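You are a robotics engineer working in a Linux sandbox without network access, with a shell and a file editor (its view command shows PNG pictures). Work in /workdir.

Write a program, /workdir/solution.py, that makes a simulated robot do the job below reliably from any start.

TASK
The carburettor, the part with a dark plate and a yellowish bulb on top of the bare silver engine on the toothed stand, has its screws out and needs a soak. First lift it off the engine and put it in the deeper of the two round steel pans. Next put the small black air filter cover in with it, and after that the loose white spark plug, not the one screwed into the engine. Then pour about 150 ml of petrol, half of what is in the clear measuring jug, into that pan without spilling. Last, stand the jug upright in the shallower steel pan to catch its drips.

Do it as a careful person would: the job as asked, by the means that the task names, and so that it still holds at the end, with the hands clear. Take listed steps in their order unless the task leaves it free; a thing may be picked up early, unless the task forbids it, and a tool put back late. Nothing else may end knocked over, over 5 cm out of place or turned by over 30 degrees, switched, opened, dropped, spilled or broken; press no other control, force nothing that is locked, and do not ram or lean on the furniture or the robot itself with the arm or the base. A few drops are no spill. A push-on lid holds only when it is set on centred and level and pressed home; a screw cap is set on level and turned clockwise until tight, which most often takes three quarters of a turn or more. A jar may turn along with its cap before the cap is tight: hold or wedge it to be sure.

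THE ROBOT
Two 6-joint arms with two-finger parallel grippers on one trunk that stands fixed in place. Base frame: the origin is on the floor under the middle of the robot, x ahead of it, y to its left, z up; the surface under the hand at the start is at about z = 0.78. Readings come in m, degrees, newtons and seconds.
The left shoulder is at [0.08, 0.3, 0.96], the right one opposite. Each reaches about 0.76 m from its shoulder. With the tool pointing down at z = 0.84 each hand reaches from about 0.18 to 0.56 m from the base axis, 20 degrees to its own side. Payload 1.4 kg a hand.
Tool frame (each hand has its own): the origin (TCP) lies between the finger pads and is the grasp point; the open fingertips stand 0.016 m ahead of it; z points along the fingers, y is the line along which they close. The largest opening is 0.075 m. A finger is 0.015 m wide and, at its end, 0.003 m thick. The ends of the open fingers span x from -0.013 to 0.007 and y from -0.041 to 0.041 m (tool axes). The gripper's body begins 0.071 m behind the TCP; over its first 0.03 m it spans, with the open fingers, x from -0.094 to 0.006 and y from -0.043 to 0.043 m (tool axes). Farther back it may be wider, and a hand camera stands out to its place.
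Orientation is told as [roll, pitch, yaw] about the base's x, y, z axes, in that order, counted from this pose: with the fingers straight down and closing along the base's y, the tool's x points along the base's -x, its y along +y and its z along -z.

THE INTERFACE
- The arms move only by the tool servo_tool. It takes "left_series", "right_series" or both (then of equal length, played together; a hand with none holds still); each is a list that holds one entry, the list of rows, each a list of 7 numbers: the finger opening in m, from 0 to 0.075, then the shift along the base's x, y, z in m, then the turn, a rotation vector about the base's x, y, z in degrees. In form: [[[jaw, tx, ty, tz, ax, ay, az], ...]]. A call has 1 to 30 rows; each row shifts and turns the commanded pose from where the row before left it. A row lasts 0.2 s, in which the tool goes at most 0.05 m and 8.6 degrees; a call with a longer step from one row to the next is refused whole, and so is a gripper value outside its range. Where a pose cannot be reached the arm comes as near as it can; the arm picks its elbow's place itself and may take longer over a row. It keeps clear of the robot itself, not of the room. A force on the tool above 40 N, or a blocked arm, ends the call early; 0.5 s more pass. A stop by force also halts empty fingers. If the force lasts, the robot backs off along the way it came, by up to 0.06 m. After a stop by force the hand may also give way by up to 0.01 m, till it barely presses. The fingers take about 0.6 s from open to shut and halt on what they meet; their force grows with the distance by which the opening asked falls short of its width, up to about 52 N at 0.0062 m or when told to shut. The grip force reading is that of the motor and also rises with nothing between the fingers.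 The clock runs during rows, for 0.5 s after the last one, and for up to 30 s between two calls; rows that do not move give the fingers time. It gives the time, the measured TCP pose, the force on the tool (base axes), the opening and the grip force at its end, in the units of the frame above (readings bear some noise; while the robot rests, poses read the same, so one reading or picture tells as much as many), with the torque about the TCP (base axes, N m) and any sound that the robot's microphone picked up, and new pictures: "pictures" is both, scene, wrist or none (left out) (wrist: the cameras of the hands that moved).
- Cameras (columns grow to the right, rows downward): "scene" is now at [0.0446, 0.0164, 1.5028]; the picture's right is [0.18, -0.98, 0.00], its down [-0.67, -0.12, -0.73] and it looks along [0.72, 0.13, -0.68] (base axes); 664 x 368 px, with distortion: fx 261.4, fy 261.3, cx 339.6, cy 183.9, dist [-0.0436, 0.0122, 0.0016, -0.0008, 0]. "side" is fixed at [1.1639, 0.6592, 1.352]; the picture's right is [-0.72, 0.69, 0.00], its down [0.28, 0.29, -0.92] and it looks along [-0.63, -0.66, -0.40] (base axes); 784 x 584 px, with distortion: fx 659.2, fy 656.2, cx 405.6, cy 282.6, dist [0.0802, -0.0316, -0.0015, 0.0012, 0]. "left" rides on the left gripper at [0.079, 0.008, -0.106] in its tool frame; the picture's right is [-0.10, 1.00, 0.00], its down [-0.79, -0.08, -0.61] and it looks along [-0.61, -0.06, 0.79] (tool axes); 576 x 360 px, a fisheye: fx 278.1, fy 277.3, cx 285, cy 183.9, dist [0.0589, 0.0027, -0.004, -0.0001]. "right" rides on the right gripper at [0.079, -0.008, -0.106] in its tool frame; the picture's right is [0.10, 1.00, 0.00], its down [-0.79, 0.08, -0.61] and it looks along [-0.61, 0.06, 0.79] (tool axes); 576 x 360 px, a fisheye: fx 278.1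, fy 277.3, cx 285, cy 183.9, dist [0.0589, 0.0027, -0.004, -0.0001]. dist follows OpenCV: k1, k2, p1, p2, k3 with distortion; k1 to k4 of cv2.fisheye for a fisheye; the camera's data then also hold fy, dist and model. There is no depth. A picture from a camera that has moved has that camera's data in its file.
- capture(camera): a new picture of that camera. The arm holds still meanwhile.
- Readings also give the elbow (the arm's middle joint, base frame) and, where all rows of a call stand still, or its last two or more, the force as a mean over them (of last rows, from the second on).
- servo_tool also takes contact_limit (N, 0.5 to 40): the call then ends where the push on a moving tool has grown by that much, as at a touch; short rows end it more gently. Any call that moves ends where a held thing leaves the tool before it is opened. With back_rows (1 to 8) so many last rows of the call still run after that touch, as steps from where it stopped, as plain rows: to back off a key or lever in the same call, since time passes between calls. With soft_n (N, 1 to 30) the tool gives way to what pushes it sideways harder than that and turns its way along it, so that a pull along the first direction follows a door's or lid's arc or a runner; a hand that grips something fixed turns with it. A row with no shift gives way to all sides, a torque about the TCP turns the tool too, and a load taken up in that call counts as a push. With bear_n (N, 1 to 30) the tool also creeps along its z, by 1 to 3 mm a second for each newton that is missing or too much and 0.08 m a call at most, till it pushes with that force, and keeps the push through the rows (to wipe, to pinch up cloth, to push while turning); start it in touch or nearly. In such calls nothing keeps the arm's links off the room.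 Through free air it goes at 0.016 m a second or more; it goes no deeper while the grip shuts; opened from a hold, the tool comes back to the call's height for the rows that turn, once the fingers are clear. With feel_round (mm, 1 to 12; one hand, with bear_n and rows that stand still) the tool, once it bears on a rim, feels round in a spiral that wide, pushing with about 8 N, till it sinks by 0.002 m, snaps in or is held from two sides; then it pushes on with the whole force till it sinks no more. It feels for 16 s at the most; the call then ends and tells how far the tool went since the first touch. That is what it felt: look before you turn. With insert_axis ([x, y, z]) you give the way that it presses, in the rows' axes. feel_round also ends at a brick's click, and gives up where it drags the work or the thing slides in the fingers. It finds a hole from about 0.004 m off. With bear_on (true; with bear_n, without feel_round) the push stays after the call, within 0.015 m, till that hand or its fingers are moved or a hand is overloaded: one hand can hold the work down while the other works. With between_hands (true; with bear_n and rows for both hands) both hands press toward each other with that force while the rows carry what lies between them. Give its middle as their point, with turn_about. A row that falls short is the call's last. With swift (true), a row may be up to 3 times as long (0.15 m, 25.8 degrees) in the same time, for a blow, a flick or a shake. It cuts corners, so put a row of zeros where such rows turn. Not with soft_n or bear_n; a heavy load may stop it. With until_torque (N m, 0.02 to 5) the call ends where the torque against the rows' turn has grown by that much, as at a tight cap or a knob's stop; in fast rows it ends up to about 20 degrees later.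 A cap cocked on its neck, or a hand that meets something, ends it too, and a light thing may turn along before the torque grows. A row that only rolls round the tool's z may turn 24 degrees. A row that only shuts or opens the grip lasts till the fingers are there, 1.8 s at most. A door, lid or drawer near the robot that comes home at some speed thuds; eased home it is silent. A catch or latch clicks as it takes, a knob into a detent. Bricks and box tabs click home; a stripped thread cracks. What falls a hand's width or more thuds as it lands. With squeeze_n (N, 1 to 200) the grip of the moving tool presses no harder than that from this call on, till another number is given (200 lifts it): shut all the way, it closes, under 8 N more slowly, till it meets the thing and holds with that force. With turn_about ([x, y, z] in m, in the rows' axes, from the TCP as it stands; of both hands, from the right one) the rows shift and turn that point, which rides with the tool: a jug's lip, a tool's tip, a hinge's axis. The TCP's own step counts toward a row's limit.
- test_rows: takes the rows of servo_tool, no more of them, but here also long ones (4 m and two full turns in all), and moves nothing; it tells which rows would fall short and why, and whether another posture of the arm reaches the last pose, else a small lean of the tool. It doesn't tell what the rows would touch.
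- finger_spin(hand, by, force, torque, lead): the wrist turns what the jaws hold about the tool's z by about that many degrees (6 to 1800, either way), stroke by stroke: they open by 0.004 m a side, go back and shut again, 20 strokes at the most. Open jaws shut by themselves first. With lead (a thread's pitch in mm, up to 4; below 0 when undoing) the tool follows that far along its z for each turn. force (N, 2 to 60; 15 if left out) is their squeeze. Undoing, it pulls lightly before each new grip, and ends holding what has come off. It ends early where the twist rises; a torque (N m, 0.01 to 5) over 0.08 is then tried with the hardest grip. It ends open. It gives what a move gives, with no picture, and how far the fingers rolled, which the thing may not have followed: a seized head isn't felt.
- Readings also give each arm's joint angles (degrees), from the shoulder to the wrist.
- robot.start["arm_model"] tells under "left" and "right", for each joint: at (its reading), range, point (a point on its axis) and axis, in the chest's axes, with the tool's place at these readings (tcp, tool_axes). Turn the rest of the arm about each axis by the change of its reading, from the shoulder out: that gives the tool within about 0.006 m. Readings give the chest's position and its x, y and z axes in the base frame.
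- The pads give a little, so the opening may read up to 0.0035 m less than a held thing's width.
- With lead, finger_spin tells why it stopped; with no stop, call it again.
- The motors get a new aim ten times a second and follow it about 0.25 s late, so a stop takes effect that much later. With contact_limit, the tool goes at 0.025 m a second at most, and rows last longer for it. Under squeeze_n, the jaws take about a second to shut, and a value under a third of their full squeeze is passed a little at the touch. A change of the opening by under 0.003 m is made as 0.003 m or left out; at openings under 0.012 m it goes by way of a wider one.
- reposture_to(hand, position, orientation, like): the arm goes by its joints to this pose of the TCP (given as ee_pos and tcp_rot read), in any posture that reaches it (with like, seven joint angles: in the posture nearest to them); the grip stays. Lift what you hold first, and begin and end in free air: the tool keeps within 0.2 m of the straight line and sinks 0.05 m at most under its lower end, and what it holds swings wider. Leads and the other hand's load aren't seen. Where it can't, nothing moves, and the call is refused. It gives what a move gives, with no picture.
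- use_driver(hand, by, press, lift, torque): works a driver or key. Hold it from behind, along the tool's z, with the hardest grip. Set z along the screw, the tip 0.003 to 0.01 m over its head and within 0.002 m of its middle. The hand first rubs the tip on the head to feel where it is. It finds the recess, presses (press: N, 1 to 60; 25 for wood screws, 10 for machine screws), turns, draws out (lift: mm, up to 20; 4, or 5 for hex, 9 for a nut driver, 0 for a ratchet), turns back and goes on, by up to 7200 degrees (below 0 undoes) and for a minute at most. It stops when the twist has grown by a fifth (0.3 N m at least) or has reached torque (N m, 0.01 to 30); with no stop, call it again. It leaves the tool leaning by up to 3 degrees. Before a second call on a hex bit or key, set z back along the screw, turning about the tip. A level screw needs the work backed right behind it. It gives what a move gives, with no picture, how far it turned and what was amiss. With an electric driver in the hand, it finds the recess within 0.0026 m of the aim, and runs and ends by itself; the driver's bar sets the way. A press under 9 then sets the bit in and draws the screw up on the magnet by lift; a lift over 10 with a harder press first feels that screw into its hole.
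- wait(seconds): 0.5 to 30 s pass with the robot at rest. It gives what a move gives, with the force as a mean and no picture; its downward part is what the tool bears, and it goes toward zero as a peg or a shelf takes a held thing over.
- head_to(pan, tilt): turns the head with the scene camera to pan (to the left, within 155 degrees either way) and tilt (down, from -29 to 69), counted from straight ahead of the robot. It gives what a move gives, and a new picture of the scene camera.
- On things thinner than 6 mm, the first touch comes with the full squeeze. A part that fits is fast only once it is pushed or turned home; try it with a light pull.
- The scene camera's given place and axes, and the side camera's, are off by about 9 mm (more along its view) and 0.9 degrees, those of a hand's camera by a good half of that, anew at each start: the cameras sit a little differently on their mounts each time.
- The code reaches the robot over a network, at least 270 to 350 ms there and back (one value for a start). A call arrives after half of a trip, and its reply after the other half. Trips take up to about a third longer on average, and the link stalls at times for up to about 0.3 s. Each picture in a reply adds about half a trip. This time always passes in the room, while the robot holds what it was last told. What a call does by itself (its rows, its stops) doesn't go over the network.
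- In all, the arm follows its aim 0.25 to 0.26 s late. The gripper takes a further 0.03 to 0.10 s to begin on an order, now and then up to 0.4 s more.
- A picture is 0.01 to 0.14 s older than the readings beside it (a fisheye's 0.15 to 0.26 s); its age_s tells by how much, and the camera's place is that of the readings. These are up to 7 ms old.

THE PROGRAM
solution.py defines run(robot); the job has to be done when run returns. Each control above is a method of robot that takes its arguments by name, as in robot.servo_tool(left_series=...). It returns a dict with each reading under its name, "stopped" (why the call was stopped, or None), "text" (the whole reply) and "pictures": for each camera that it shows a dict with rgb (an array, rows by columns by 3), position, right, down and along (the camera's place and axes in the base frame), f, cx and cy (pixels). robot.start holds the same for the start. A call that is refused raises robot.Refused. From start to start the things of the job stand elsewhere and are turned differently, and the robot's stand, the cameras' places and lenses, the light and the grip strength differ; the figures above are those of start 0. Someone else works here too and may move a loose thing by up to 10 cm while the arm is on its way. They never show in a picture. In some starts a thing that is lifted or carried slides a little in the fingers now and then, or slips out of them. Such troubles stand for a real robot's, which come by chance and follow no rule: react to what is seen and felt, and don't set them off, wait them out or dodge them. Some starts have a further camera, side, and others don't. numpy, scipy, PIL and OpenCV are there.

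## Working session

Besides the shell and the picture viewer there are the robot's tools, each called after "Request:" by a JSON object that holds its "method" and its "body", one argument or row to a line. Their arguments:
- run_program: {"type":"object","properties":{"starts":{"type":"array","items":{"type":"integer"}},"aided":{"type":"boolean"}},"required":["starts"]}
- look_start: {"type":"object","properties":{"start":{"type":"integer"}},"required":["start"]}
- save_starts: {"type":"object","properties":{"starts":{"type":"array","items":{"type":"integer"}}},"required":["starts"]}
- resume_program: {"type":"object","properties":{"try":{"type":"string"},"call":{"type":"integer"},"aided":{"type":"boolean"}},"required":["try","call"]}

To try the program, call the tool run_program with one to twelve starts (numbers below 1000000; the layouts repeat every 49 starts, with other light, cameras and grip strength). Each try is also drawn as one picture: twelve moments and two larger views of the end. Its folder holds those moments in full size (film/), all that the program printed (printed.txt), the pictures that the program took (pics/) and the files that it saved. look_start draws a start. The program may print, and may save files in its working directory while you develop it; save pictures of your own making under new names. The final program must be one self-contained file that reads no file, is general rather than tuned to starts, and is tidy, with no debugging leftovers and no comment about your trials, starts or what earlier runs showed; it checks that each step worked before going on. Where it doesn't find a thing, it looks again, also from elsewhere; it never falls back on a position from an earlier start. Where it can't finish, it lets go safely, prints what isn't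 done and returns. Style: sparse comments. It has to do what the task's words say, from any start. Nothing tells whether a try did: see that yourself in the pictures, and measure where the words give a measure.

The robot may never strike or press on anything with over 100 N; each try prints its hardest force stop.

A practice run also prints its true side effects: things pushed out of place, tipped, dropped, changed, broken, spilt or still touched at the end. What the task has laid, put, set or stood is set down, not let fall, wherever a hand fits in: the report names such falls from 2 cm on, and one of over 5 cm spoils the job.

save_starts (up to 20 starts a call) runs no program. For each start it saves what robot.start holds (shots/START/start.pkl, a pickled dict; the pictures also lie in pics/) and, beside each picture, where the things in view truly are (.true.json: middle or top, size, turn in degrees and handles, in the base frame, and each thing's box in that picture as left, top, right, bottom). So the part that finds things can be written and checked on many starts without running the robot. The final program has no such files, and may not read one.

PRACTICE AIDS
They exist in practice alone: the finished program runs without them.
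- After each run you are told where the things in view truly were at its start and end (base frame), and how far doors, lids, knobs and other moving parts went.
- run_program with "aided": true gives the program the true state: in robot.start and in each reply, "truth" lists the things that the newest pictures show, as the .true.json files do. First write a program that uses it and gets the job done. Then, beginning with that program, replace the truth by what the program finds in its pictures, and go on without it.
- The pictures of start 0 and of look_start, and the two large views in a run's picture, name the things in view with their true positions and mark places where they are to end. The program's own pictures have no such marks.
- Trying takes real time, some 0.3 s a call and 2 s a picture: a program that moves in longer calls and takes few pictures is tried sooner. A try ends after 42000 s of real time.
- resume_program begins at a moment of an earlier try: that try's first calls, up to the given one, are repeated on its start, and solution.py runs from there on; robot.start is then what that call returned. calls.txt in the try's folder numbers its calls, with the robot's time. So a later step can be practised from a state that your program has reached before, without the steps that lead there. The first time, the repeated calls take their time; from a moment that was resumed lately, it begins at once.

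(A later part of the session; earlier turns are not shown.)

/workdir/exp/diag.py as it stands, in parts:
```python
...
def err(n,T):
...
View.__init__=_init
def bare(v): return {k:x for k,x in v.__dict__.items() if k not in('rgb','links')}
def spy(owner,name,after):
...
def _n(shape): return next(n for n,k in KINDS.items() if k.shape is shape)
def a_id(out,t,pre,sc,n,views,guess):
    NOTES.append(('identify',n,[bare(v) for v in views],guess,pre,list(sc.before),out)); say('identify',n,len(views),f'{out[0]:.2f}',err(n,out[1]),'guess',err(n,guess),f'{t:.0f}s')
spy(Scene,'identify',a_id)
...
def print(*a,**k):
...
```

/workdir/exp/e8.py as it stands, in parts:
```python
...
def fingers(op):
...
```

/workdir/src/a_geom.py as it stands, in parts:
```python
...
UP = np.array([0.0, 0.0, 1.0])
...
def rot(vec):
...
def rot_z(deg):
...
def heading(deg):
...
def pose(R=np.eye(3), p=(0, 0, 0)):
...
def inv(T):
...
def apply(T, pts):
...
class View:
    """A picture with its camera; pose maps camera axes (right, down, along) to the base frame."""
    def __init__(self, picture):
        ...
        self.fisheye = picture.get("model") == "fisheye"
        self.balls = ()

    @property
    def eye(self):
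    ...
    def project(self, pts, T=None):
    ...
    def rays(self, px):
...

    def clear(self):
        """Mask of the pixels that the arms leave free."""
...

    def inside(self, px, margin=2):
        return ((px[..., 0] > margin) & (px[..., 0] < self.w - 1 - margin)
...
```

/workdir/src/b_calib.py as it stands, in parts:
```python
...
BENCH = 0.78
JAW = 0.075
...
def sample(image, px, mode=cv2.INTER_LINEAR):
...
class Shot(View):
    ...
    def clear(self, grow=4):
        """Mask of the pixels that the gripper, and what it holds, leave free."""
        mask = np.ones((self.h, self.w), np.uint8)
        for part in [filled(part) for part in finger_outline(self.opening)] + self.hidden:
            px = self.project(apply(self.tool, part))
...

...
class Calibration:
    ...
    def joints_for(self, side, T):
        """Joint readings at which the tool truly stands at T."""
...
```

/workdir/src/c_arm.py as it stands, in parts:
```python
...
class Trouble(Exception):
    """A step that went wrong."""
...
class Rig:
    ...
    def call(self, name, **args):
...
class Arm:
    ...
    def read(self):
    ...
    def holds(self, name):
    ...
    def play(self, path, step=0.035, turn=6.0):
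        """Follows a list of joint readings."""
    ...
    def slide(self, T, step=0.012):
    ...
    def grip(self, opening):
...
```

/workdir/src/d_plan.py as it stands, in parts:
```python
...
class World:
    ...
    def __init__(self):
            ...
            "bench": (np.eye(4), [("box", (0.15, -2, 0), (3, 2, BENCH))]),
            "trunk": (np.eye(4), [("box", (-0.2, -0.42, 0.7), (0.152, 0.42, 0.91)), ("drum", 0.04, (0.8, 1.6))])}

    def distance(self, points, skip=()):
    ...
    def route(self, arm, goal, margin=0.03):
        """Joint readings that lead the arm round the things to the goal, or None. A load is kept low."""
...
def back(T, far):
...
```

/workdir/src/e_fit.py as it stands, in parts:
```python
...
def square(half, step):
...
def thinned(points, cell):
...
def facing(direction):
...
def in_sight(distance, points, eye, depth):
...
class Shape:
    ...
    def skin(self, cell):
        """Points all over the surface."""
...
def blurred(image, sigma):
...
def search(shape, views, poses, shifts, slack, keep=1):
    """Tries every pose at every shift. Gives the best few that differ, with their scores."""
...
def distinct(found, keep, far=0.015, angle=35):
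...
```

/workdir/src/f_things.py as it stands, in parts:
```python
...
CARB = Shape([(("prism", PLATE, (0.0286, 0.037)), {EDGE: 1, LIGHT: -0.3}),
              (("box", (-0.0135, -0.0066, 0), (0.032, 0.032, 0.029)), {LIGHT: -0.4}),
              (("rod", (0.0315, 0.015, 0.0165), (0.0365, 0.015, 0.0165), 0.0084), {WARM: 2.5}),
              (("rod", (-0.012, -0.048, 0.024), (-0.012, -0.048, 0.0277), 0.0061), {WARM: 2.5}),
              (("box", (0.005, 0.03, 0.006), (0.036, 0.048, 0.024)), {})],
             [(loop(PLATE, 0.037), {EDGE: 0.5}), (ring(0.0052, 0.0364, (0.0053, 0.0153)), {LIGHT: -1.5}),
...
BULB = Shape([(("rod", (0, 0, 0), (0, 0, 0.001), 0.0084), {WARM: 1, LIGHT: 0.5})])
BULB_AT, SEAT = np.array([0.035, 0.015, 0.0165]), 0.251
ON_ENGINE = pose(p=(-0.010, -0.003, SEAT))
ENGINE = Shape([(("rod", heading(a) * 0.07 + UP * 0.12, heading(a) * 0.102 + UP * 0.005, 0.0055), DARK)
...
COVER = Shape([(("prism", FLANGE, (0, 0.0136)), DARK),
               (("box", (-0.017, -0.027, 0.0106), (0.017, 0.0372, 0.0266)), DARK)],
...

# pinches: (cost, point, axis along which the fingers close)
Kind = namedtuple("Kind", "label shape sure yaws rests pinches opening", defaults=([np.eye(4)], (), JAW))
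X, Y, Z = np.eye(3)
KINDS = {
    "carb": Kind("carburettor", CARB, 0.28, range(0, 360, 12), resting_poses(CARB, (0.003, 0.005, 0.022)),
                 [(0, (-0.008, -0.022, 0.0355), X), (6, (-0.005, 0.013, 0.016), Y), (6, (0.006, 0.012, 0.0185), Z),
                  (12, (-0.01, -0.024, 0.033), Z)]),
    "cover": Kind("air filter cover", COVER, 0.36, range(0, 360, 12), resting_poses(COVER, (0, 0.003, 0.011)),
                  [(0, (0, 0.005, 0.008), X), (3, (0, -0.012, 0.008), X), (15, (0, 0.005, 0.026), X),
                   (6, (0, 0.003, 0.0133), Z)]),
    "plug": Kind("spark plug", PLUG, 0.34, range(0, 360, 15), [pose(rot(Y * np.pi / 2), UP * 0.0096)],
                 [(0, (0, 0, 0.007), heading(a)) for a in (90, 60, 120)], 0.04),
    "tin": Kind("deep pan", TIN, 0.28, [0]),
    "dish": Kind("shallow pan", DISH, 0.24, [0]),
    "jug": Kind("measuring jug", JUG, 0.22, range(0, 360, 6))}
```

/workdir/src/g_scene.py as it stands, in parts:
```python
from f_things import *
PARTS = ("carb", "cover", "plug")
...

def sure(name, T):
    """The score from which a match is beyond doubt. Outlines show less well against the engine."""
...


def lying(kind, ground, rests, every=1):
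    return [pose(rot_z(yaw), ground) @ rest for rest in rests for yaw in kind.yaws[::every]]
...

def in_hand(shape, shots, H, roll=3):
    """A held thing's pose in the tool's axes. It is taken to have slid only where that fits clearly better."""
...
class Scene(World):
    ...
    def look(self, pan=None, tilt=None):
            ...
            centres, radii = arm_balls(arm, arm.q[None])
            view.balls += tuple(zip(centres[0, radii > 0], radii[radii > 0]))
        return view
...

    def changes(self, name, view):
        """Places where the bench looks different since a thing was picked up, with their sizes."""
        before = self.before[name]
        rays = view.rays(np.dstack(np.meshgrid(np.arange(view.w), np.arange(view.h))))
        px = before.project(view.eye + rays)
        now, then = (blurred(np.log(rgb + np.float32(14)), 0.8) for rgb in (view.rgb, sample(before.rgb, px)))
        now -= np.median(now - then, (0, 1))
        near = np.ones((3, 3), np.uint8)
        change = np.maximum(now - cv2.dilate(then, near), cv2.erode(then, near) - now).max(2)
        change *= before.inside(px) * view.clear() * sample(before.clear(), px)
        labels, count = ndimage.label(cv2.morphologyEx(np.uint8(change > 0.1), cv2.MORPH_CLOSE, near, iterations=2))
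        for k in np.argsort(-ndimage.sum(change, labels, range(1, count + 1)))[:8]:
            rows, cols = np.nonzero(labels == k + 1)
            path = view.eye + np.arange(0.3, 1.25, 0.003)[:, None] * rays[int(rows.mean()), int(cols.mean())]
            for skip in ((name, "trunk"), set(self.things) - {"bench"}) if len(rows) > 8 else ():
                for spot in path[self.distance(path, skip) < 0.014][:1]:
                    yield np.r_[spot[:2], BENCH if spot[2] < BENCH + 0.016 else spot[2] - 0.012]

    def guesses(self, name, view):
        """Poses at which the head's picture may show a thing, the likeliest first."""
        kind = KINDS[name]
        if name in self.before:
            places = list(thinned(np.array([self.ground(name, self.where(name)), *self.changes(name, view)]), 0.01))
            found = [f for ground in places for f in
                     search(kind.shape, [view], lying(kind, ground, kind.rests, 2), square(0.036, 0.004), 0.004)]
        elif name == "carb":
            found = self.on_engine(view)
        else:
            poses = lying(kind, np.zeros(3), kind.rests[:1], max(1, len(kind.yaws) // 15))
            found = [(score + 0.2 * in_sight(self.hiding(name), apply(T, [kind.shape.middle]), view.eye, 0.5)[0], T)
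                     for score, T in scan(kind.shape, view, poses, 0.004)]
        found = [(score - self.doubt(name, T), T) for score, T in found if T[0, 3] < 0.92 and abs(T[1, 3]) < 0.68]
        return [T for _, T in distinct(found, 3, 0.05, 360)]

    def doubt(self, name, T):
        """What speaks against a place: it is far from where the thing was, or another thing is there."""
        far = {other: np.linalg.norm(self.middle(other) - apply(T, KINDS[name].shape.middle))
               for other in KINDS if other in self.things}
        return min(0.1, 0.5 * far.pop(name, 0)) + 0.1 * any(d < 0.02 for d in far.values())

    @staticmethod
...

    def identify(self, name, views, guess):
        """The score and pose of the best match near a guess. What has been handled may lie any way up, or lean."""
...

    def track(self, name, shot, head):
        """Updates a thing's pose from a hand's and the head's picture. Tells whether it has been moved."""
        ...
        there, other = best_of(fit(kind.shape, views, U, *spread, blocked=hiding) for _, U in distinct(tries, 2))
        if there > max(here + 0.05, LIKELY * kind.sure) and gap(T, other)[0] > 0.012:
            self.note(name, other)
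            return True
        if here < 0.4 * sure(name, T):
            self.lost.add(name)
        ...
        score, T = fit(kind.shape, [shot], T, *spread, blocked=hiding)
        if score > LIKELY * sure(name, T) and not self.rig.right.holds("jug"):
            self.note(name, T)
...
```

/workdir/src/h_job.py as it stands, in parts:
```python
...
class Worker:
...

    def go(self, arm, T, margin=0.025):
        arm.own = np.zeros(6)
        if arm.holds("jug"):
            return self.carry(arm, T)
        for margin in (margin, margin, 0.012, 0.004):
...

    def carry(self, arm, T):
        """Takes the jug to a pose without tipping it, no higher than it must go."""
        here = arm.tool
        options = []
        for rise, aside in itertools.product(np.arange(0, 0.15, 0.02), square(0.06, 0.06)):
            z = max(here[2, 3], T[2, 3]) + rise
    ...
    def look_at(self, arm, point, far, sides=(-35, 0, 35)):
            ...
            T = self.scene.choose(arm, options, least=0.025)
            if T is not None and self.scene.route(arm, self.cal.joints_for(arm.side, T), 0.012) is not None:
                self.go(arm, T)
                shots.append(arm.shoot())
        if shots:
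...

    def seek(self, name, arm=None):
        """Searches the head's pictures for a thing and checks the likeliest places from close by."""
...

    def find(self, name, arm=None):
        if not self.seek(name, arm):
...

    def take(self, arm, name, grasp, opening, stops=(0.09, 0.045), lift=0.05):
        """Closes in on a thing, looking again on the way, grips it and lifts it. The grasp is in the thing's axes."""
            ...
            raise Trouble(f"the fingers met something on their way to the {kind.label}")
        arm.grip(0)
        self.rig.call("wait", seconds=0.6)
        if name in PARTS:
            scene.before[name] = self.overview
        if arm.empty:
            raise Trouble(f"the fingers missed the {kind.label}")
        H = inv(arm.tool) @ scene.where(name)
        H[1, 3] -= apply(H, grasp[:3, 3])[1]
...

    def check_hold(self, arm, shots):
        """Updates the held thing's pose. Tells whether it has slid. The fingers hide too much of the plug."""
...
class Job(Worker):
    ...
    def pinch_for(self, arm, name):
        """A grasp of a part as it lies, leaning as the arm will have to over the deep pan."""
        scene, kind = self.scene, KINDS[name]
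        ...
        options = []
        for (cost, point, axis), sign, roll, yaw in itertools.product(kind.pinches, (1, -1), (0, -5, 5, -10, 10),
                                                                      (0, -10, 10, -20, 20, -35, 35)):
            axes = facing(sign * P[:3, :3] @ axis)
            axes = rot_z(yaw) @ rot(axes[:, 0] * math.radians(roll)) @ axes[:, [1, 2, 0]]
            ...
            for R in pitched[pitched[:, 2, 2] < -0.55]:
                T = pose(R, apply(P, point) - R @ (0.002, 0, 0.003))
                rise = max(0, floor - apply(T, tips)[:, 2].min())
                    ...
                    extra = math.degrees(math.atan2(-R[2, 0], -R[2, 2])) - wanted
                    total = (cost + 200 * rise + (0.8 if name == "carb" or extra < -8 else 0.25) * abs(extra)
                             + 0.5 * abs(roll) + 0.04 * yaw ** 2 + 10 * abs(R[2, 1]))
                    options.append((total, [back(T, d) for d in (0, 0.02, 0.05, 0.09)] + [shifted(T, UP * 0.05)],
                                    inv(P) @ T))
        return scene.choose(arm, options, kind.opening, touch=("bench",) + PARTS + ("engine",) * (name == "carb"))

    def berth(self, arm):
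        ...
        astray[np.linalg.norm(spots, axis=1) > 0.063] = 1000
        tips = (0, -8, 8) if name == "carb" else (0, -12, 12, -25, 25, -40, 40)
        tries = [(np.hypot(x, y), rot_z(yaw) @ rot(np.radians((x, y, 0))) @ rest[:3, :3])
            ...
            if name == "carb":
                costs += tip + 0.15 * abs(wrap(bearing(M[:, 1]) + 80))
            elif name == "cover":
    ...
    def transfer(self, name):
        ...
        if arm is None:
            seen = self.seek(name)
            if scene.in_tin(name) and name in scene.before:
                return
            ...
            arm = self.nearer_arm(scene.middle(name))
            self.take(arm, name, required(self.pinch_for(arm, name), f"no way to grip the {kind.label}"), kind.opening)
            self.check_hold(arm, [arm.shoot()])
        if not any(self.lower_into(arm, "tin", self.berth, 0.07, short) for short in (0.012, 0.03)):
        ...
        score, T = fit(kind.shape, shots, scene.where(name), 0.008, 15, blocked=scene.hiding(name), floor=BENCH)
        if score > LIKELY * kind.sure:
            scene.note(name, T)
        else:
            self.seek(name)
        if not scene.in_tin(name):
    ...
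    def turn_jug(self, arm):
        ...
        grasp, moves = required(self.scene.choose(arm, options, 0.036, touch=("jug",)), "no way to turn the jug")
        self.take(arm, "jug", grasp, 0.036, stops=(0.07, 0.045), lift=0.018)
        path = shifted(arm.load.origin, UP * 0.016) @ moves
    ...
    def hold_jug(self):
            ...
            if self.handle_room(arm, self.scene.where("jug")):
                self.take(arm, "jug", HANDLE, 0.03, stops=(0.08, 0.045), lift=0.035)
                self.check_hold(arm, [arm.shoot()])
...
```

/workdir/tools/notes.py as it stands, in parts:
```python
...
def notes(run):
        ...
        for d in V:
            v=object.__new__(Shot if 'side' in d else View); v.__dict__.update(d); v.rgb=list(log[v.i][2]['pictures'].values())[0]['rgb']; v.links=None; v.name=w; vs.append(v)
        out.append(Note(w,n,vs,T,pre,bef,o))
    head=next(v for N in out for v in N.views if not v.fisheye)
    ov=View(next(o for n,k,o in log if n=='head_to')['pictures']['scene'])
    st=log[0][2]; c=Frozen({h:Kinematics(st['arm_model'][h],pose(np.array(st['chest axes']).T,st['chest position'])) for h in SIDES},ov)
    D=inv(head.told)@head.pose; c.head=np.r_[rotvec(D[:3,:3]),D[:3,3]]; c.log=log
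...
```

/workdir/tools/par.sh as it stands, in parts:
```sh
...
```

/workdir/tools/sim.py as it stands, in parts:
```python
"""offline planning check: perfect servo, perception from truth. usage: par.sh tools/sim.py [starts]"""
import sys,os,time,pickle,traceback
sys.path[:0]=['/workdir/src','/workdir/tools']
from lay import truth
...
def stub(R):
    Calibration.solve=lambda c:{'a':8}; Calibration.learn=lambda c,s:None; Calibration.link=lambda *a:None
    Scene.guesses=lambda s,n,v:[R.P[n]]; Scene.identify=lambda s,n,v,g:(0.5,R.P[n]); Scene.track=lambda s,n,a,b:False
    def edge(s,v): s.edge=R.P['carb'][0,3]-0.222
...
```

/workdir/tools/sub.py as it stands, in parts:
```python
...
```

```bash
cd /workdir && cat > /tmp/ed3.py <<'EOF'
import sys; sys.path.insert(0,'/workdir/tools')
from sub import sub
def between(f,a,b,new):
    f='/workdir/'+f; s=open(f).read(); i=s.index(a); j=s.index(b,i); open(f,'w').write(s[:i]+new+s[j:])
A,D,E,F,G,J=[f'src/{n}.py' for n in('a_geom','d_plan','e_fit','f_things','g_scene','h_job')]
sub(A,'''        self.balls = ()
''','''        self.mask = np.ones((self.h, self.w), np.uint8)
''')
between(A,'    def clear(self):','    def inside(','''    def hide(self, centres, radii):
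        for centre, radius in zip(centres, radii):
            depth = (centre - self.eye) @ self.pose[:3, 2]
            if depth > 0.1:
                px = self.project(centre).astype(int).tolist()
                cv2.circle(self.mask, px, int(self.f[0] * radius / depth) + 2, 0, -1)

    def clear(self):
        """Mask of the pixels that count."""
        return self.mask

''')
sub('src/b_calib.py','''        mask = np.ones((self.h, self.w), np.uint8)
        for part in [filled''','''        mask = self.mask.copy()
        for part in [filled''')
sub(G,'view.balls += tuple(zip(centres[0, radii > 0], radii[radii > 0]))','view.hide(centres[0, radii > 0], radii[radii > 0])')
sub(D,'''            "trunk": (np.eye(4), [("box", (-0.2, -0.42, 0.7), (0.152, 0.42, 0.91)), ("drum", 0.04, (0.8, 1.6))])}''',
'''            "trunk": (np.eye(4), [("box", (-0.2, -0.42, 0.7), (0.152, 0.42, 0.91)), ("drum", 0.04, (0.8, 1.6))]
                      + [("rod", np.array([0.08, y, 0.9]), (0.08, y, 0.98), 0.033) for y in (-0.3, 0.3)])}''')
open('/workdir/'+E,'a').write('''

class Tint:
    """Where pictures show small round spots of one hue (logarithms of red over green and of green over blue)."""

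    SIZES = 2.0 ** np.arange(0.5, 4)

    def __init__(self, views, radius, hue):
        self.views, self.radius, self.maps = views, radius, []
        for view in views:
            hues = -np.diff(np.log(blurred(view.rgb + np.float32(14), 0.8)), axis=2)
            alike = np.exp(-(((hues - np.median(hues, (0, 1)) - hue) / (0.11, 0.19)) ** 2).sum(2)) * view.clear()
            self.maps.append(np.array([blurred(alike, 0.4 * r) - blurred(alike, 1.8 * r) for r in self.SIZES]).clip(0))

    def votes(self, points):
        votes = []
        for view, maps in zip(self.views, self.maps):
            size = self.radius * view.f[0] / np.linalg.norm(points - view.eye, axis=1)
            index = [np.interp(size, self.SIZES, range(len(maps))), *view.project(points).T[::-1]]
            votes.append(ndimage.map_coordinates(maps, index, order=1))
        return np.array(votes)

    def places(self, possible):
        """The places on which two or more pictures agree, with their scores."""
        found = []
        for view, maps in zip(self.views, self.maps):
            best = maps.max(0)
            for ray in view.rays(np.argwhere((best == cv2.dilate(best, np.ones((15, 15)))) & (best > 0.25))[:, ::-1]):
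                points = view.eye + np.arange(0.1, 1.0, 0.002)[:, None] * ray
                scores = np.sort(self.votes(points), 0)[:-1].sum(0) * possible(points)
                found.append((scores.max(), pose(p=points[scores.argmax()])))
        return [(score, T[:3, 3]) for score, T in distinct(found, 4) if score > 0.1]
''')
sub(F,'''BULB_AT, SEAT = np.array([0.035, 0.015, 0.0165]), 0.251
''','''BULB_AT, KNOB_AT, SEAT = np.array([0.035, 0.015, 0.0165]), np.array([-0.012, -0.048, 0.026]), 0.251
CARB_TINTS = [(BULB_AT, 0.0084, (0.115, 0.37)), (KNOB_AT, 0.0065, (0.345, 0.57))]
''')
between(F,'# pinches:','    "tin": Kind','''Kind = namedtuple("Kind", "label shape sure yaws rests pinches opening", defaults=([np.eye(4)], (), JAW))
Pinch = namedtuple("Pinch", "cost point axis width")
X, Y, Z = np.eye(3)
KINDS = {
    "carb": Kind("carburettor", CARB, 0.27, range(0, 360, 12), resting_poses(CARB, (0.003, 0.005, 0.022)),
                 [Pinch(0, (-0.008, -0.0255, 0.0365), X, 0.059), Pinch(6, (-0.005, 0.013, 0.016), Y, 0.038),
                  Pinch(6, (0.006, 0.012, 0.0185), Z, 0.035), Pinch(12, (-0.01, -0.024, 0.033), Z, 0.008)]),
    "cover": Kind("air filter cover", COVER, 0.36, range(0, 360, 12), resting_poses(COVER, (0, 0.003, 0.011)),
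                  [Pinch(0, (0, 0.005, 0.008), X, 0.056), Pinch(3, (0, -0.012, 0.008), X, 0.052),
                   Pinch(15, (0, 0.005, 0.026), X, 0.034), Pinch(6, (0, 0.003, 0.0133), Z, 0.026)]),
    "plug": Kind("spark plug", PLUG, 0.29, range(0, 360, 15), [pose(rot(Y * np.pi / 2), UP * 0.0096)],
                 [Pinch(0, (0, 0, 0.007), heading(a), 0.017) for a in (90, 60, 120)], 0.04),
''')
between(G,'def sure(name, T):','def lying(','')
sub(G,'''def in_hand(shape''','''def tinted_poses(tints, possible):
    """Sets of poses that put a thing's two tinted spots where the pictures show such spots."""
    around = Rotation.random(4000, random_state=0).apply(UP)
    found = []
    for (a, first), (b, second) in itertools.permutations(tints):
        for score, place in first.places(possible):
            others = place + around * np.linalg.norm(b - a)
            votes = second.votes(others).sum(0) * possible(others)
            ways = [(score + votes[k], pose(facing(around[k]), place)) for k in np.argsort(-votes)[:60]]
            found += [(total, [A @ pose(rot_z(spin)) @ inv(pose(facing(b - a), a)) for spin in range(0, 360, 12)])
                      for total, A in distinct(ways, 4, angle=12)]
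    return [poses for _, poses in sorted(found, key=lambda f: -f[0])[:6]]


def in_hand(shape''')
between(G,'    def changes(self','    def doubt(self','''    def changes(self, name, view):
        """The head's picture, masked to what looks different since a thing was picked up."""
        before = self.before[name]
        px = before.project(view.eye + view.rays(np.dstack(np.meshgrid(np.arange(view.w), np.arange(view.h)))))
        now, then = (blurred(np.log(rgb + np.float32(14)), 0.8) for rgb in (view.rgb, sample(before.rgb, px)))
        now -= np.median(now - then, (0, 1))
        near = np.ones((3, 3), np.uint8)
        change = np.maximum(now - cv2.dilate(then, near), cv2.erode(then, near) - now).max(2)
        change *= before.inside(px) * view.clear() * sample(before.clear(), px)
        fresh = copy.copy(view)
        fresh.mask = cv2.dilate(cv2.medianBlur(np.uint8(change > 0.1), 3), near, iterations=3)
        return fresh

    def grounds_in(self, name, view):
        """Places at which a thing would lie in the part of a picture that counts."""
        points = square(0.68, 0.034) + (0, 0, BENCH + (0.32 if name == "carb" else 0.08))
        points = points[points[:, 0] > self.edge - 0.02]
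        for _ in range(20):
            points[:, 2] -= np.maximum(self.distance(points, (name, "trunk", "jug")), 0)
        points = thinned(np.vstack([points, points * (1, 1, 0) + UP * BENCH]), 0.01)
        px = view.project(points + UP * 0.01)
        share = view.inside(px) * sample(blurred(np.float32(view.clear()), 5), px)
        return [T[:3, 3] for _, T in distinct([(s, pose(p=p)) for s, p in zip(share, points) if s > 0.1], 24, 0.04)]

    def guesses(self, name, view):
        """Poses at which the head's picture may show a thing, the likeliest first."""
        kind = KINDS[name]
        if name in self.before:
            fresh = self.changes(name, view)
            found = [f for ground in self.grounds_in(name, fresh) for f in
                     search(kind.shape, [fresh], lying(kind, ground, kind.rests, 2), square(0.032, 0.004), 0.004)]
            found.append((0.12, self.where(name)))
        elif name == "carb":
            found = self.on_engine(view)
        else:
            poses = lying(kind, np.zeros(3), kind.rests[:1], max(1, len(kind.yaws) // 15))
            found = [(score + 0.2 * in_sight(self.hiding(name), apply(T, [kind.shape.middle]), view.eye, 0.5)[0], T)
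                     for score, T in scan(kind.shape, view, poses, 0.004)]
        found = [(score - self.doubt(name, T), T) for score, T in found if T[0, 3] < 0.92 and abs(T[1, 3]) < 0.68]
        return [T for _, T in distinct(found, 3, 0.07, 360)]

''')
between(G,'    def identify(self','    def track(self','''    def identify(self, name, shots, head, guess):
        """The score and pose of the best match near a guess. What has been handled may lie any way up, or lean."""
        kind, ground, handled = KINDS[name], self.ground(name, guess), name in self.before
        views, raised = shots if len(shots) > 1 else shots + [head], ground[2] > BENCH + 0.003
        refit = functools.partial(fit, kind.shape, views, blocked=self.hiding(name), floor=BENCH - 0.001)
        height = functools.partial(self.distance, skip=(name, "trunk"))
        shifts = np.vstack([square(0.03, 0.003) + UP * z for z in ((-0.016, -0.008, 0, 0.008, 0.016)
                                                                    if raised and handled else (0,))])
        tries = search(kind.shape, views, lying(kind, ground, kind.rests if handled else kind.rests[:1]),
                       shifts, 0.004, keep=6 if handled else 3)
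        found = [refit(T, (0.005, 0.005, 0.004 if raised else 0.0005), (0.5, 0.5, 8)) for _, T in tries]
        tints = [(at, Tint(shots + [head], *spot)) for at, *spot in CARB_TINTS if name == "carb"]
        if handled:
            tries += distinct([f for poses in tinted_poses(tints, lambda p: (p[:, 2] > BENCH) & (height(p) < 0.09))
                               for f in search(kind.shape, views, poses, np.zeros((1, 3)), 0.004, 2)], 4, 0.01, 20)
            found += [(score - 0.02, U) for score, U in (refit(T, 0.006, 12) for _, T in tries)]

        def credit(T):
            colour = sum(0.1 * tint.votes(apply(T, [at])).sum() - 0.09 for at, tint in tints)
            return min(colour, 0.1) - 8 * max(0, height(apply(T, kind.shape.skin(0.007))).min() - 0.006)

        return best_of((score + credit(T), T) for score, T in found)

''')
sub(G,'if there > max(here + 0.05, LIKELY * kind.sure) and','if there > max(1.6 * here, LIKELY * kind.sure) and')
sub(G,'if here < 0.4 * sure(name, T):','if here < 0.4 * kind.sure:')
sub(G,'if score > LIKELY * sure(name, T) and not self.rig','if score > LIKELY * kind.sure and name != "plug" and not self.rig')
# job
between(J,'    def go(self','    def carry(self','''    def reach(self, arm, T, margin=0.025):
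        arm.own = np.zeros(6)
        for margin in (margin, margin, 0.012, 0.006):
            path = self.scene.route(arm, self.cal.joints_for(arm.side, T), margin)
            if path is not None and arm.play(path):
                return True
        return False

    def go(self, arm, T, margin=0.025):
        if arm.holds("jug"):
            self.carry(arm, T)
        elif not self.reach(arm, T, margin):
            raise Trouble("no free way for the arm")

''')
sub(J,'''        here = arm.tool
        options = []
        for rise, aside''','''        arm.own = np.zeros(6)
        here, options = arm.tool, []
        for rise, aside''')
sub(J,'''            if T is not None and self.scene.route(arm, self.cal.joints_for(arm.side, T), 0.012) is not None:
                self.go(arm, T)
''','''            if T is not None and self.reach(arm, T):
''')
between(J,'    def seek(self','    def find(self','''    def inspect(self, name, guess, arm):
        """The score and pose of a thing, from close pictures of the place where it may be."""
        shape = KINDS[name].shape
        for _ in range(2):
            point, shots = apply(guess, shape.middle), []
            if not any(other.load for other in self.rig.arms):
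                looker = arm or self.nearer_arm(point)
                self.park(but=looker)
                shots = self.look_at(looker, point, 0.21 + 0.8 * shape.radius)
            score, guess = self.scene.identify(name, shots, self.overview, guess)
            if score < 0.4 * KINDS[name].sure or np.linalg.norm(apply(guess, shape.middle) - point) < 0.05:
                break
        return score, guess

    def seek(self, name, arm=None):
        """Searches the head's pictures for a thing and checks the likeliest places from close by."""
        scene, sure = self.scene, KINDS[name].sure
        found = []
        for head, count, enough in ((AHEAD, 1, 1), (AHEAD, 3, LIKELY), ((20, 48), 3, LIKELY), ((-20, 48), 3, LIKELY)):
            self.park()
            self.overview = scene.look(*head)
            for guess in scene.guesses(name, self.overview)[:count]:
                found.append(self.inspect(name, guess, arm))
                if found[-1][0] > sure:
                    break
            score, T = best_of(found)
            if score > enough * sure:
                scene.note(name, T)
                return True
        return False

''')
sub(J,'def take(self, arm, name, grasp, opening, stops','def take(self, arm, name, grasp, width, opening, stops')
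sub(J,'''        arm.grip(0)
        self.rig.call("wait", seconds=0.6)
        if name in PARTS:
            scene.before[name] = self.overview
        if arm.empty:
            raise Trouble(f"the fingers missed the {kind.label}")
''','''        if name in PARTS:
            scene.before[name] = self.overview
        self.close_on(arm, width)
''')
sub(J,'''    def check_hold(self''','''    def close_on(self, arm, width):
        """Shuts the fingers. Where their tips catch on something wider, they take hold a little farther back."""
        opening = arm.jaw
        for retreat in (0, 0.004, 0.004):
            if retreat:
                arm.grip(opening)
                arm.slide(back(arm.tool, retreat), 0.002)
            arm.grip(0)
            self.rig.call("wait", seconds=0.6)
            if arm.width < width + 0.005:
                break
        if arm.empty or abs(arm.width - width) > 0.014:
            raise Trouble("the fingers have no proper hold")

    def check_hold(self''')
sub(J,'''        for (cost, point, axis), sign, roll, yaw in itertools.product(kind.pinches, (1, -1), (0, -5, 5, -10, 10),
                                                                      (0, -10, 10, -20, 20, -35, 35)):
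            axes = facing(sign * P[:3, :3] @ axis)''','''        for pinch, sign, roll, yaw in itertools.product(kind.pinches, (1, -1), (0, -5, 5, -10, 10),
                                                        (0, -10, 10, -20, 20, -35, 35)):
            axes = facing(sign * P[:3, :3] @ pinch.axis)''')
sub(J,'apply(P, point) - R @','apply(P, pinch.point) - R @')
sub(J,'total = (cost + 200 * rise','total = (pinch.cost + 200 * rise')
sub(J,'''                                    inv(P) @ T))
        return scene.choose''','''                                    (inv(P) @ T, pinch.width)))
        return scene.choose''')
sub(J,'"""A grasp of a part as it lies, leaning','"""A grasp of a part as it lies, and its width; it leans')
sub(J,'''            self.take(arm, name, required(self.pinch_for(arm, name), f"no way to grip the {kind.label}"), kind.opening)
''','''            grasp, width = required(self.pinch_for(arm, name), f"no way to grip the {kind.label}")
            self.take(arm, name, grasp, width, kind.opening)
''')
sub(J,'self.take(arm, "jug", grasp, 0.036,','self.take(arm, "jug", grasp, 0.005, 0.036,')
sub(J,'self.take(arm, "jug", HANDLE, 0.03,','self.take(arm, "jug", HANDLE, 0.0095, 0.03,')
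sub(J,'tips = (0, -8, 8) if name','tips = (0, -8, 8, -18, 18) if name')
sub(J,'costs += tip + 0.15 * abs','costs += tip + 30 * (M[2, 2] < 0.8) + 0.15 * abs')
sub(J,'''            seen = self.seek(name)
''','''            if name in scene.before:
                self.find("tin", self.rig.left)
            seen = self.seek(name)
''')
sub(J,'''        if score > LIKELY * kind.sure:
            scene.note(name, T)
        else:
            self.seek(name)''','''        if score > LIKELY * kind.sure:
            scene.note(name, T)
        elif score < 0.3 * kind.sure or name != "plug":
            self.seek(name)''')
sub('exp/diag.py','''def a_id(out,t,pre,sc,n,views,guess):
    NOTES.append(('identify',n,[bare(v) for v in views]''','''def a_id(out,t,pre,sc,n,views,head,guess):
    NOTES.append(('identify',n,[bare(v) for v in views+[head]]''')
sub('exp/diag.py',"if k not in('rgb','links')}","if k not in('rgb','links') and (k!='mask' or not v.fisheye)}")
sub('tools/sim.py','Scene.identify=lambda s,n,v,g:','Scene.identify=lambda s,n,v,h,g:')
sub('tools/notes.py','v.links=None; v.name=w;','''v.links=None; v.name=w
            if 'mask' not in d:
                v.mask=np.ones((v.h,v.w),np.uint8)
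                if d.get('balls'): v.hide(*zip(*d['balls']))
           ''')
EOF
python /tmp/ed3.py && python - <<'EOF'
import pickle,glob
for f in sorted(glob.glob('/workdir/runs/01[78]*/log.pkl')):
    L=pickle.load(open(f,'rb')); print(f[14:26],[(h[0],L[i+1][2][h+'_width']) for i,(n,k,o) in enumerate(L[:-1]) for h in('left','right') if h+'_series' in k and k[h+'_series'][0][0]==[0.0]*7 and L[i+1][0]=='wait'])
EOF
cat > /tmp/t9.py <<'EOF'
import sys; sys.path[:0]=['/workdir/src','/workdir/tools']
from notes import *
import time
for r in sys.argv[2:][int(sys.argv[1])::2]:
    c,N=notes(r); H=[(i,c.place(View(o['pictures']['scene']))) for i,(nm,k,o) in enumerate(c.log) if nm=='head_to']; seen={}
    for n in [x for x in N if x.what=='identify' and x.name in PARTS]:
        k=(n.name,n.name in n.before); seen[k]=seen.get(k,0)+1
        if seen[k]>(5 if k[1] else 1) or k in(('cover',False),('plug',False)): continue
        t=time.time(); sc=scene_of(n); sc.edge=n.things['engine'][0,3]-0.222; hv=[v for i,v in H if i<=n.views[0].i][-1]; shots=[v for v in n.views if v.fisheye]; last=(shots or n.views)[-1]; g=''
        if not k[1]: pass
        elif seen[k]==1:
            sc.before[n.name]=[v for i,v in H if i<=n.views[0].i][-2]; g=' GUESS '+str([int(np.linalg.norm(err(n.name,T,last))) for T in sc.guesses(n.name,hv)])+f' {time.time()-t:.0f}s'; t=time.time()
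        s,T=sc.identify(n.name,shots,hv,n.T)
        print('x',r[4:],n.views[0].i,n.name,'aim',int(np.linalg.norm(err(n.name,n.T,last))),f'{s:.2f}',err(n.name,T,last),f"tilt {math.degrees(math.acos(min(1,T[2,2]))):.0f}/{last.truth[NAMES[n.name]]['tilt']} {time.time()-t:.0f}s",g)
EOF
tools/par.sh /tmp/t9.py 018_start19 018_start20 018_start26 018_start28 018_start24 018_start29 018_start21 018_start18
```

```text
017_start2/l [('l', 0.0583), ('l', 0.0597), ('l', 0.0201), ('r', 0.0095)]
017_start5/l [('l', 0.0589), ('l', 0.0564), ('l', 0.02), ('r', 0.0041), ('r', 0.0097)]
017_start9/l [('l', 0.0588), ('l', 0.0549), ('l', 0.0199), ('r', 0.0049), ('r', 0.0098)]
018_start18/ [('l', 0.0684), ('l', 0.0), ('l', 0.0), ('l', 0.0348), ('l', 0.02), ('r', 0.0035), ('r', 0.0096)]
018_start19/ [('l', 0.0588), ('l', 0.0), ('l', 0.0)]
018_start20/ [('l', 0.0588), ('l', 0.0)]
018_start21/ [('l', 0.0586), ('l', 0.0548), ('l', 0.0548), ('l', 0.02), ('r', 0.0035), ('r', 0.0097)]
018_start24/ [('l', 0.0688), ('l', 0.0551), ('l', 0.0565), ('l', 0.0104)]
018_start26/ [('l', 0.0684), ('l', 0.0)]
018_start28/ [('l', 0.0587), ('l', 0.0), ('l', 0.0)]
018_start29/ [('l', 0.0688), ('l', 0.0551), ('l', 0.0623), ('l', 0.0203), ('l', 0.0178), ('r', 0.0047), ('r', 0.0095)]
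x start19 54 carb aim 3 0.40 [-2  1  1] tilt 1/0 4s 
x start19 85 carb aim 242 0.30 [-5 -2  5] tilt 175/180 31s  GUESS [163, 53, 439] 36s
x start19 95 carb aim 242 0.27 [-3 -3  4] tilt 176/180 27s 
x start19 103 carb aim 528 0.08 [-301  430   29] tilt 101/180 25s 
x start19 112 carb aim 102 -0.02 [ 2 -4 17] tilt 156/180 28s 
x start19 133 carb aim 633 0.12 [ 82 925  16] tilt 41/180 26s 
x start26 54 carb aim 3 0.39 [-2  3  0] tilt 1/0 3s 
x start26 88 carb aim 322 0.04 [762 206  32] tilt 136/28 23s  GUESS [137, 342, 503] 39s
x start26 97 carb aim 322 0.03 [ 85 225 213] tilt 170/28 27s 
x start26 104 carb aim 399 0.03 [791 200  25] tilt 129/28 27s 
x start26 132 carb aim 409 0.00 [ 80 300 250] tilt 55/28 29s 
x start26 160 carb aim 357 -0.03 [127 219 225] tilt 180/28 28s 
x start24 54 carb aim 4 0.37 [-7  2  1] tilt 0/0 3s 
x start24 90 carb aim 5 0.41 [-2  0  0] tilt 0/0 39s  GUESS [47, 457, 545] 46s
Traceback (most recent call last):
  File "/tmp/t9.py", line 13, in <module>
    s,T=sc.identify(n.name,shots,hv,n.T)
        ~~~~~~~~~~~^^^^^^^^^^^^^^^^^^^^^
  File "/workdir/src/g_scene.py", line 198, in identify
    tries += distinct([f for poses in tinted_poses(tints, lambda p: (p[:, 2] > BENCH) & (height(p) < 0.09))
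                                      ~~~~~~~~~~~~^^^^^^^^^^^^^^^^^^^^^^^^^^^^^^^^^^^^^^^^^^^^^^^^^^^^^^^^^
  File "/workdir/src/g_scene.py", line 26, in tinted_poses
    for (a, first), (b, second) in itertools.permutations(tints):
        ^^^^^^^^^^^^^^^^^^^^^^^
ValueError: not enough values to unpack (expected 2, got 0)
x start20 54 carb aim 3 0.40 [-2 -1  2] tilt 0/0 4s 
x start20 88 carb aim 48 0.39 [-5  0  2] tilt 2/0 25s  GUESS [105, 67, 318] 17s
x start20 119 carb aim 59 0.39 [-4  1  2] tilt 2/0 34s 
x start20 139 carb aim 217 0.03 [ 730  -57 -202] tilt 150/0 29s 
x start20 148 carb aim 217 -0.07 [ 703  -54 -192] tilt 150/0 28s 
x start20 160 carb aim 214 -0.08 [ 700  -54 -194] tilt 145/0 31s 
x start28 54 carb aim 4 0.31 [-3  0  1] tilt 1/0 3s 
x start28 82 carb aim 50 0.40 [-5  1 -1] tilt 32/37 29s  GUESS [57, 134, 278] 38s
x start28 98 carb aim 52 0.40 [-6  0 -2] tilt 31/37 28s 
x start28 107 carb aim 51 0.40 [-6  0 -2] tilt 31/37 29s 
x start28 139 carb aim 60 0.43 [-7  0 -1] tilt 32/37 25s 
x start28 171 carb aim 54 0.41 [-5 -1 -1] tilt 30/36 34s 
x start29 54 carb aim 2 0.34 [-2 -1 -1] tilt 0/0 4s 
Traceback (most recent call last):
  File "/tmp/t9.py", line 13, in <module>
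    s,T=sc.identify(n.name,shots,hv,n.T)
        ~~~~~~~~~~~^^^^^^^^^^^^^^^^^^^^^
  File "/workdir/src/g_scene.py", line 198, in identify
    tries += distinct([f for poses in tinted_poses(tints, lambda p: (p[:, 2] > BENCH) & (height(p) < 0.09))
                                      ~~~~~~~~~~~~^^^^^^^^^^^^^^^^^^^^^^^^^^^^^^^^^^^^^^^^^^^^^^^^^^^^^^^^^
  File "/workdir/src/g_scene.py", line 26, in tinted_poses
    for (a, first), (b, second) in itertools.permutations(tints):
        ^^^^^^^^^^^^^^^^^^^^^^^
ValueError: not enough values to unpack (expected 2, got 0)
```

```bash
cd /workdir && python - <<'EOF'
import sys; sys.path.insert(0,'/workdir/tools')
from sub import sub
sub('src/g_scene.py','itertools.permutations(tints)','itertools.permutations(tints, 2)')
sub('src/f_things.py','X, 0.056), Pinch(3, (0, -0.012, 0.008), X, 0.052)','X, 0.06), Pinch(3, (0, -0.012, 0.008), X, 0.057)')
sub('src/f_things.py','heading(a), 0.017)','heading(a), 0.019)')
EOF
tools/par.sh /tmp/t9.py 018_start24 018_start29 018_start18 018_start21 | grep -v carb; grep -E "cover|carb" runs/018_start18/diag.txt | cut -c1-130 | sed -n 4,40p
```

```text
x start18 171 cover aim 10 0.60 [1 2 0] tilt 0/0 7s  GUESS [10] 3s
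x start18 228 cover aim 45 0.35 [ 5  4 -4] tilt 38/39 14s 
x start18 238 cover aim 20 0.37 [ 11  -1 -10] tilt 148/39 9s 
x start18 246 cover aim 517 0.17 [159 477  -7] tilt 79/39 11s 
x start18 255 cover aim 471 0.25 [-138  473   -4] tilt 80/39 11s 
x start18 315 plug aim 6 0.23 [0 5 5] tilt 110/90 5s  GUESS [1, 633, 427] 1s
x start18 325 plug aim 6 0.23 [1 0 3] tilt 88/90 5s 
x start18 331 plug aim 58 0.15 [ 5 26 38] tilt 90/90 5s 
x start18 339 plug aim 813 0.11 [-142  820   -3] tilt 90/90 5s 
x start18 348 plug aim 84 0.19 [ 69 -46  30] tilt 90/90 5s 
x start21 134 cover aim 9 0.56 [-2  6  1] tilt 0/0 8s  GUESS [10, 207, 121] 14s
x start24 134 cover aim 26 0.50 [-1 -1  0] tilt 0/0 13s  GUESS [17, 75, 158] 8s
x start29 137 cover aim 12 0.45 [-2  2  0] tilt 180/180 11s  GUESS [9, 66, 57] 7s
x start29 214 plug aim 3 0.30 [-1  1  1] tilt 83/103 5s  GUESS [3, 321, 231] 1s
x start29 224 plug aim 3 0.29 [-1  0  1] tilt 82/103 5s 
x start29 230 plug aim 193 0.13 [-170   59    9] tilt 124/103 5s 
x start29 237 plug aim 207 0.15 [-65 185   1] tilt 90/103 5s 
x start29 262 plug aim 3 0.31 [-1  0  1] tilt 81/103 5s 
[75] in_hand carb was err -1,-5,-3 yaw 0 tilt 3/2 now err 3,-5,-2 yaw -2 tilt 1/2 w 0.0684 1s
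[80] in_hand carb was err 2,-8,17 yaw -1 tilt 1/29 now err -2,-0,1 yaw -2 tilt 30/29 w 0.0582 1s
[88] in_hand carb was err 5,-1,1 yaw -1 tilt 110/107 now err 6,-1,-0 yaw -2 tilt 107/107 w 0.0582 1s
[95] release carb [ 3. -2. 71.]
[101] after carb 2 0.07 was err -16,-1,46 yaw -16 tilt 112/180 now err -22,-2,46 yaw -18 tilt 130/180
[112] identify carb 3 0.39 err 7,4,-3 yaw -0 tilt 180/180 guess err 19,-23,35 yaw -108 tilt 74/180 25s
[122] identify cover 3 0.58 err -1,1,0 yaw -0 tilt 0/0 guess err 3,4,0 yaw 12 tilt 0/0 1s
[128] track cover False was err -1,1,0 yaw -0 tilt 0/0 now err 1,2,-1 yaw 0 tilt 0/0 2s
[132] track cover False was err 1,2,-1 yaw 0 tilt 0/0 now err 1,3,-2 yaw 0 tilt 0/0 2s
[147] identify cover 3 0.58 err 1,2,-0 yaw -0 tilt 0/0 guess err -5,6,0 yaw 2 tilt 0/0 2s
[153] track cover False was err 1,2,-0 yaw -0 tilt 0/0 now err 2,3,-0 yaw -1 tilt 0/0 3s
[157] track cover False was err 2,3,-0 yaw -1 tilt 0/0 now err 3,1,-1 yaw -0 tilt 0/0 2s
[163] Trouble: the fingers missed the air filter cover
[175] identify cover 3 0.60 err 1,2,0 yaw -0 tilt 0/0 guess err -2,-10,0 yaw -47 tilt 180/0 11s
[181] track cover False was err 1,2,0 yaw -0 tilt 0/0 now err 1,2,0 yaw 0 tilt 0/0 2s
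[185] track cover False was err 1,2,0 yaw 0 tilt 0/0 now err -0,-0,0 yaw -0 tilt 0/0 2s
[193] in_hand cover was err -3,6,-1 yaw 35 tilt 6/6 now err -10,10,-6 yaw 31 tilt 6/6 w 0.0348 0s
[202] in_hand cover was err 11,13,-7 yaw 31 tilt 0/3 now err 15,2,-14 yaw 24 tilt 21/3 w 0.0348 1s
[206] in_hand cover was err 16,1,-12 yaw 24 tilt 17/7 now err 17,1,-11 yaw 23 tilt 16/7 w 0.0348 1s
[216] release cover [ 23. -11.  57.]
[221] after cover 2 0.21 was err 31,10,20 yaw 46 tilt 17/39 now err 55,-3,12 yaw 49 tilt 13/39
[232] identify cover 3 0.35 err 9,5,-18 yaw 26 tilt 165/39 guess err -26,-20,32 yaw -133 tilt 105/39 17s
[242] identify cover 3 0.35 err 11,-1,-10 yaw -175 tilt 147/39 guess err 12,-4,-16 yaw -175 tilt 138/39 11s
[251] identify cover 3 0.21 err 155,472,5 yaw 104 tilt 82/39 guess err 178,486,2 yaw 35 tilt 105/39 10s
[259] identify cover 3 0.28 err -135,472,-8 yaw 86 tilt 79/39 guess err -135,451,-16 yaw 41 tilt 138/39 11s
```

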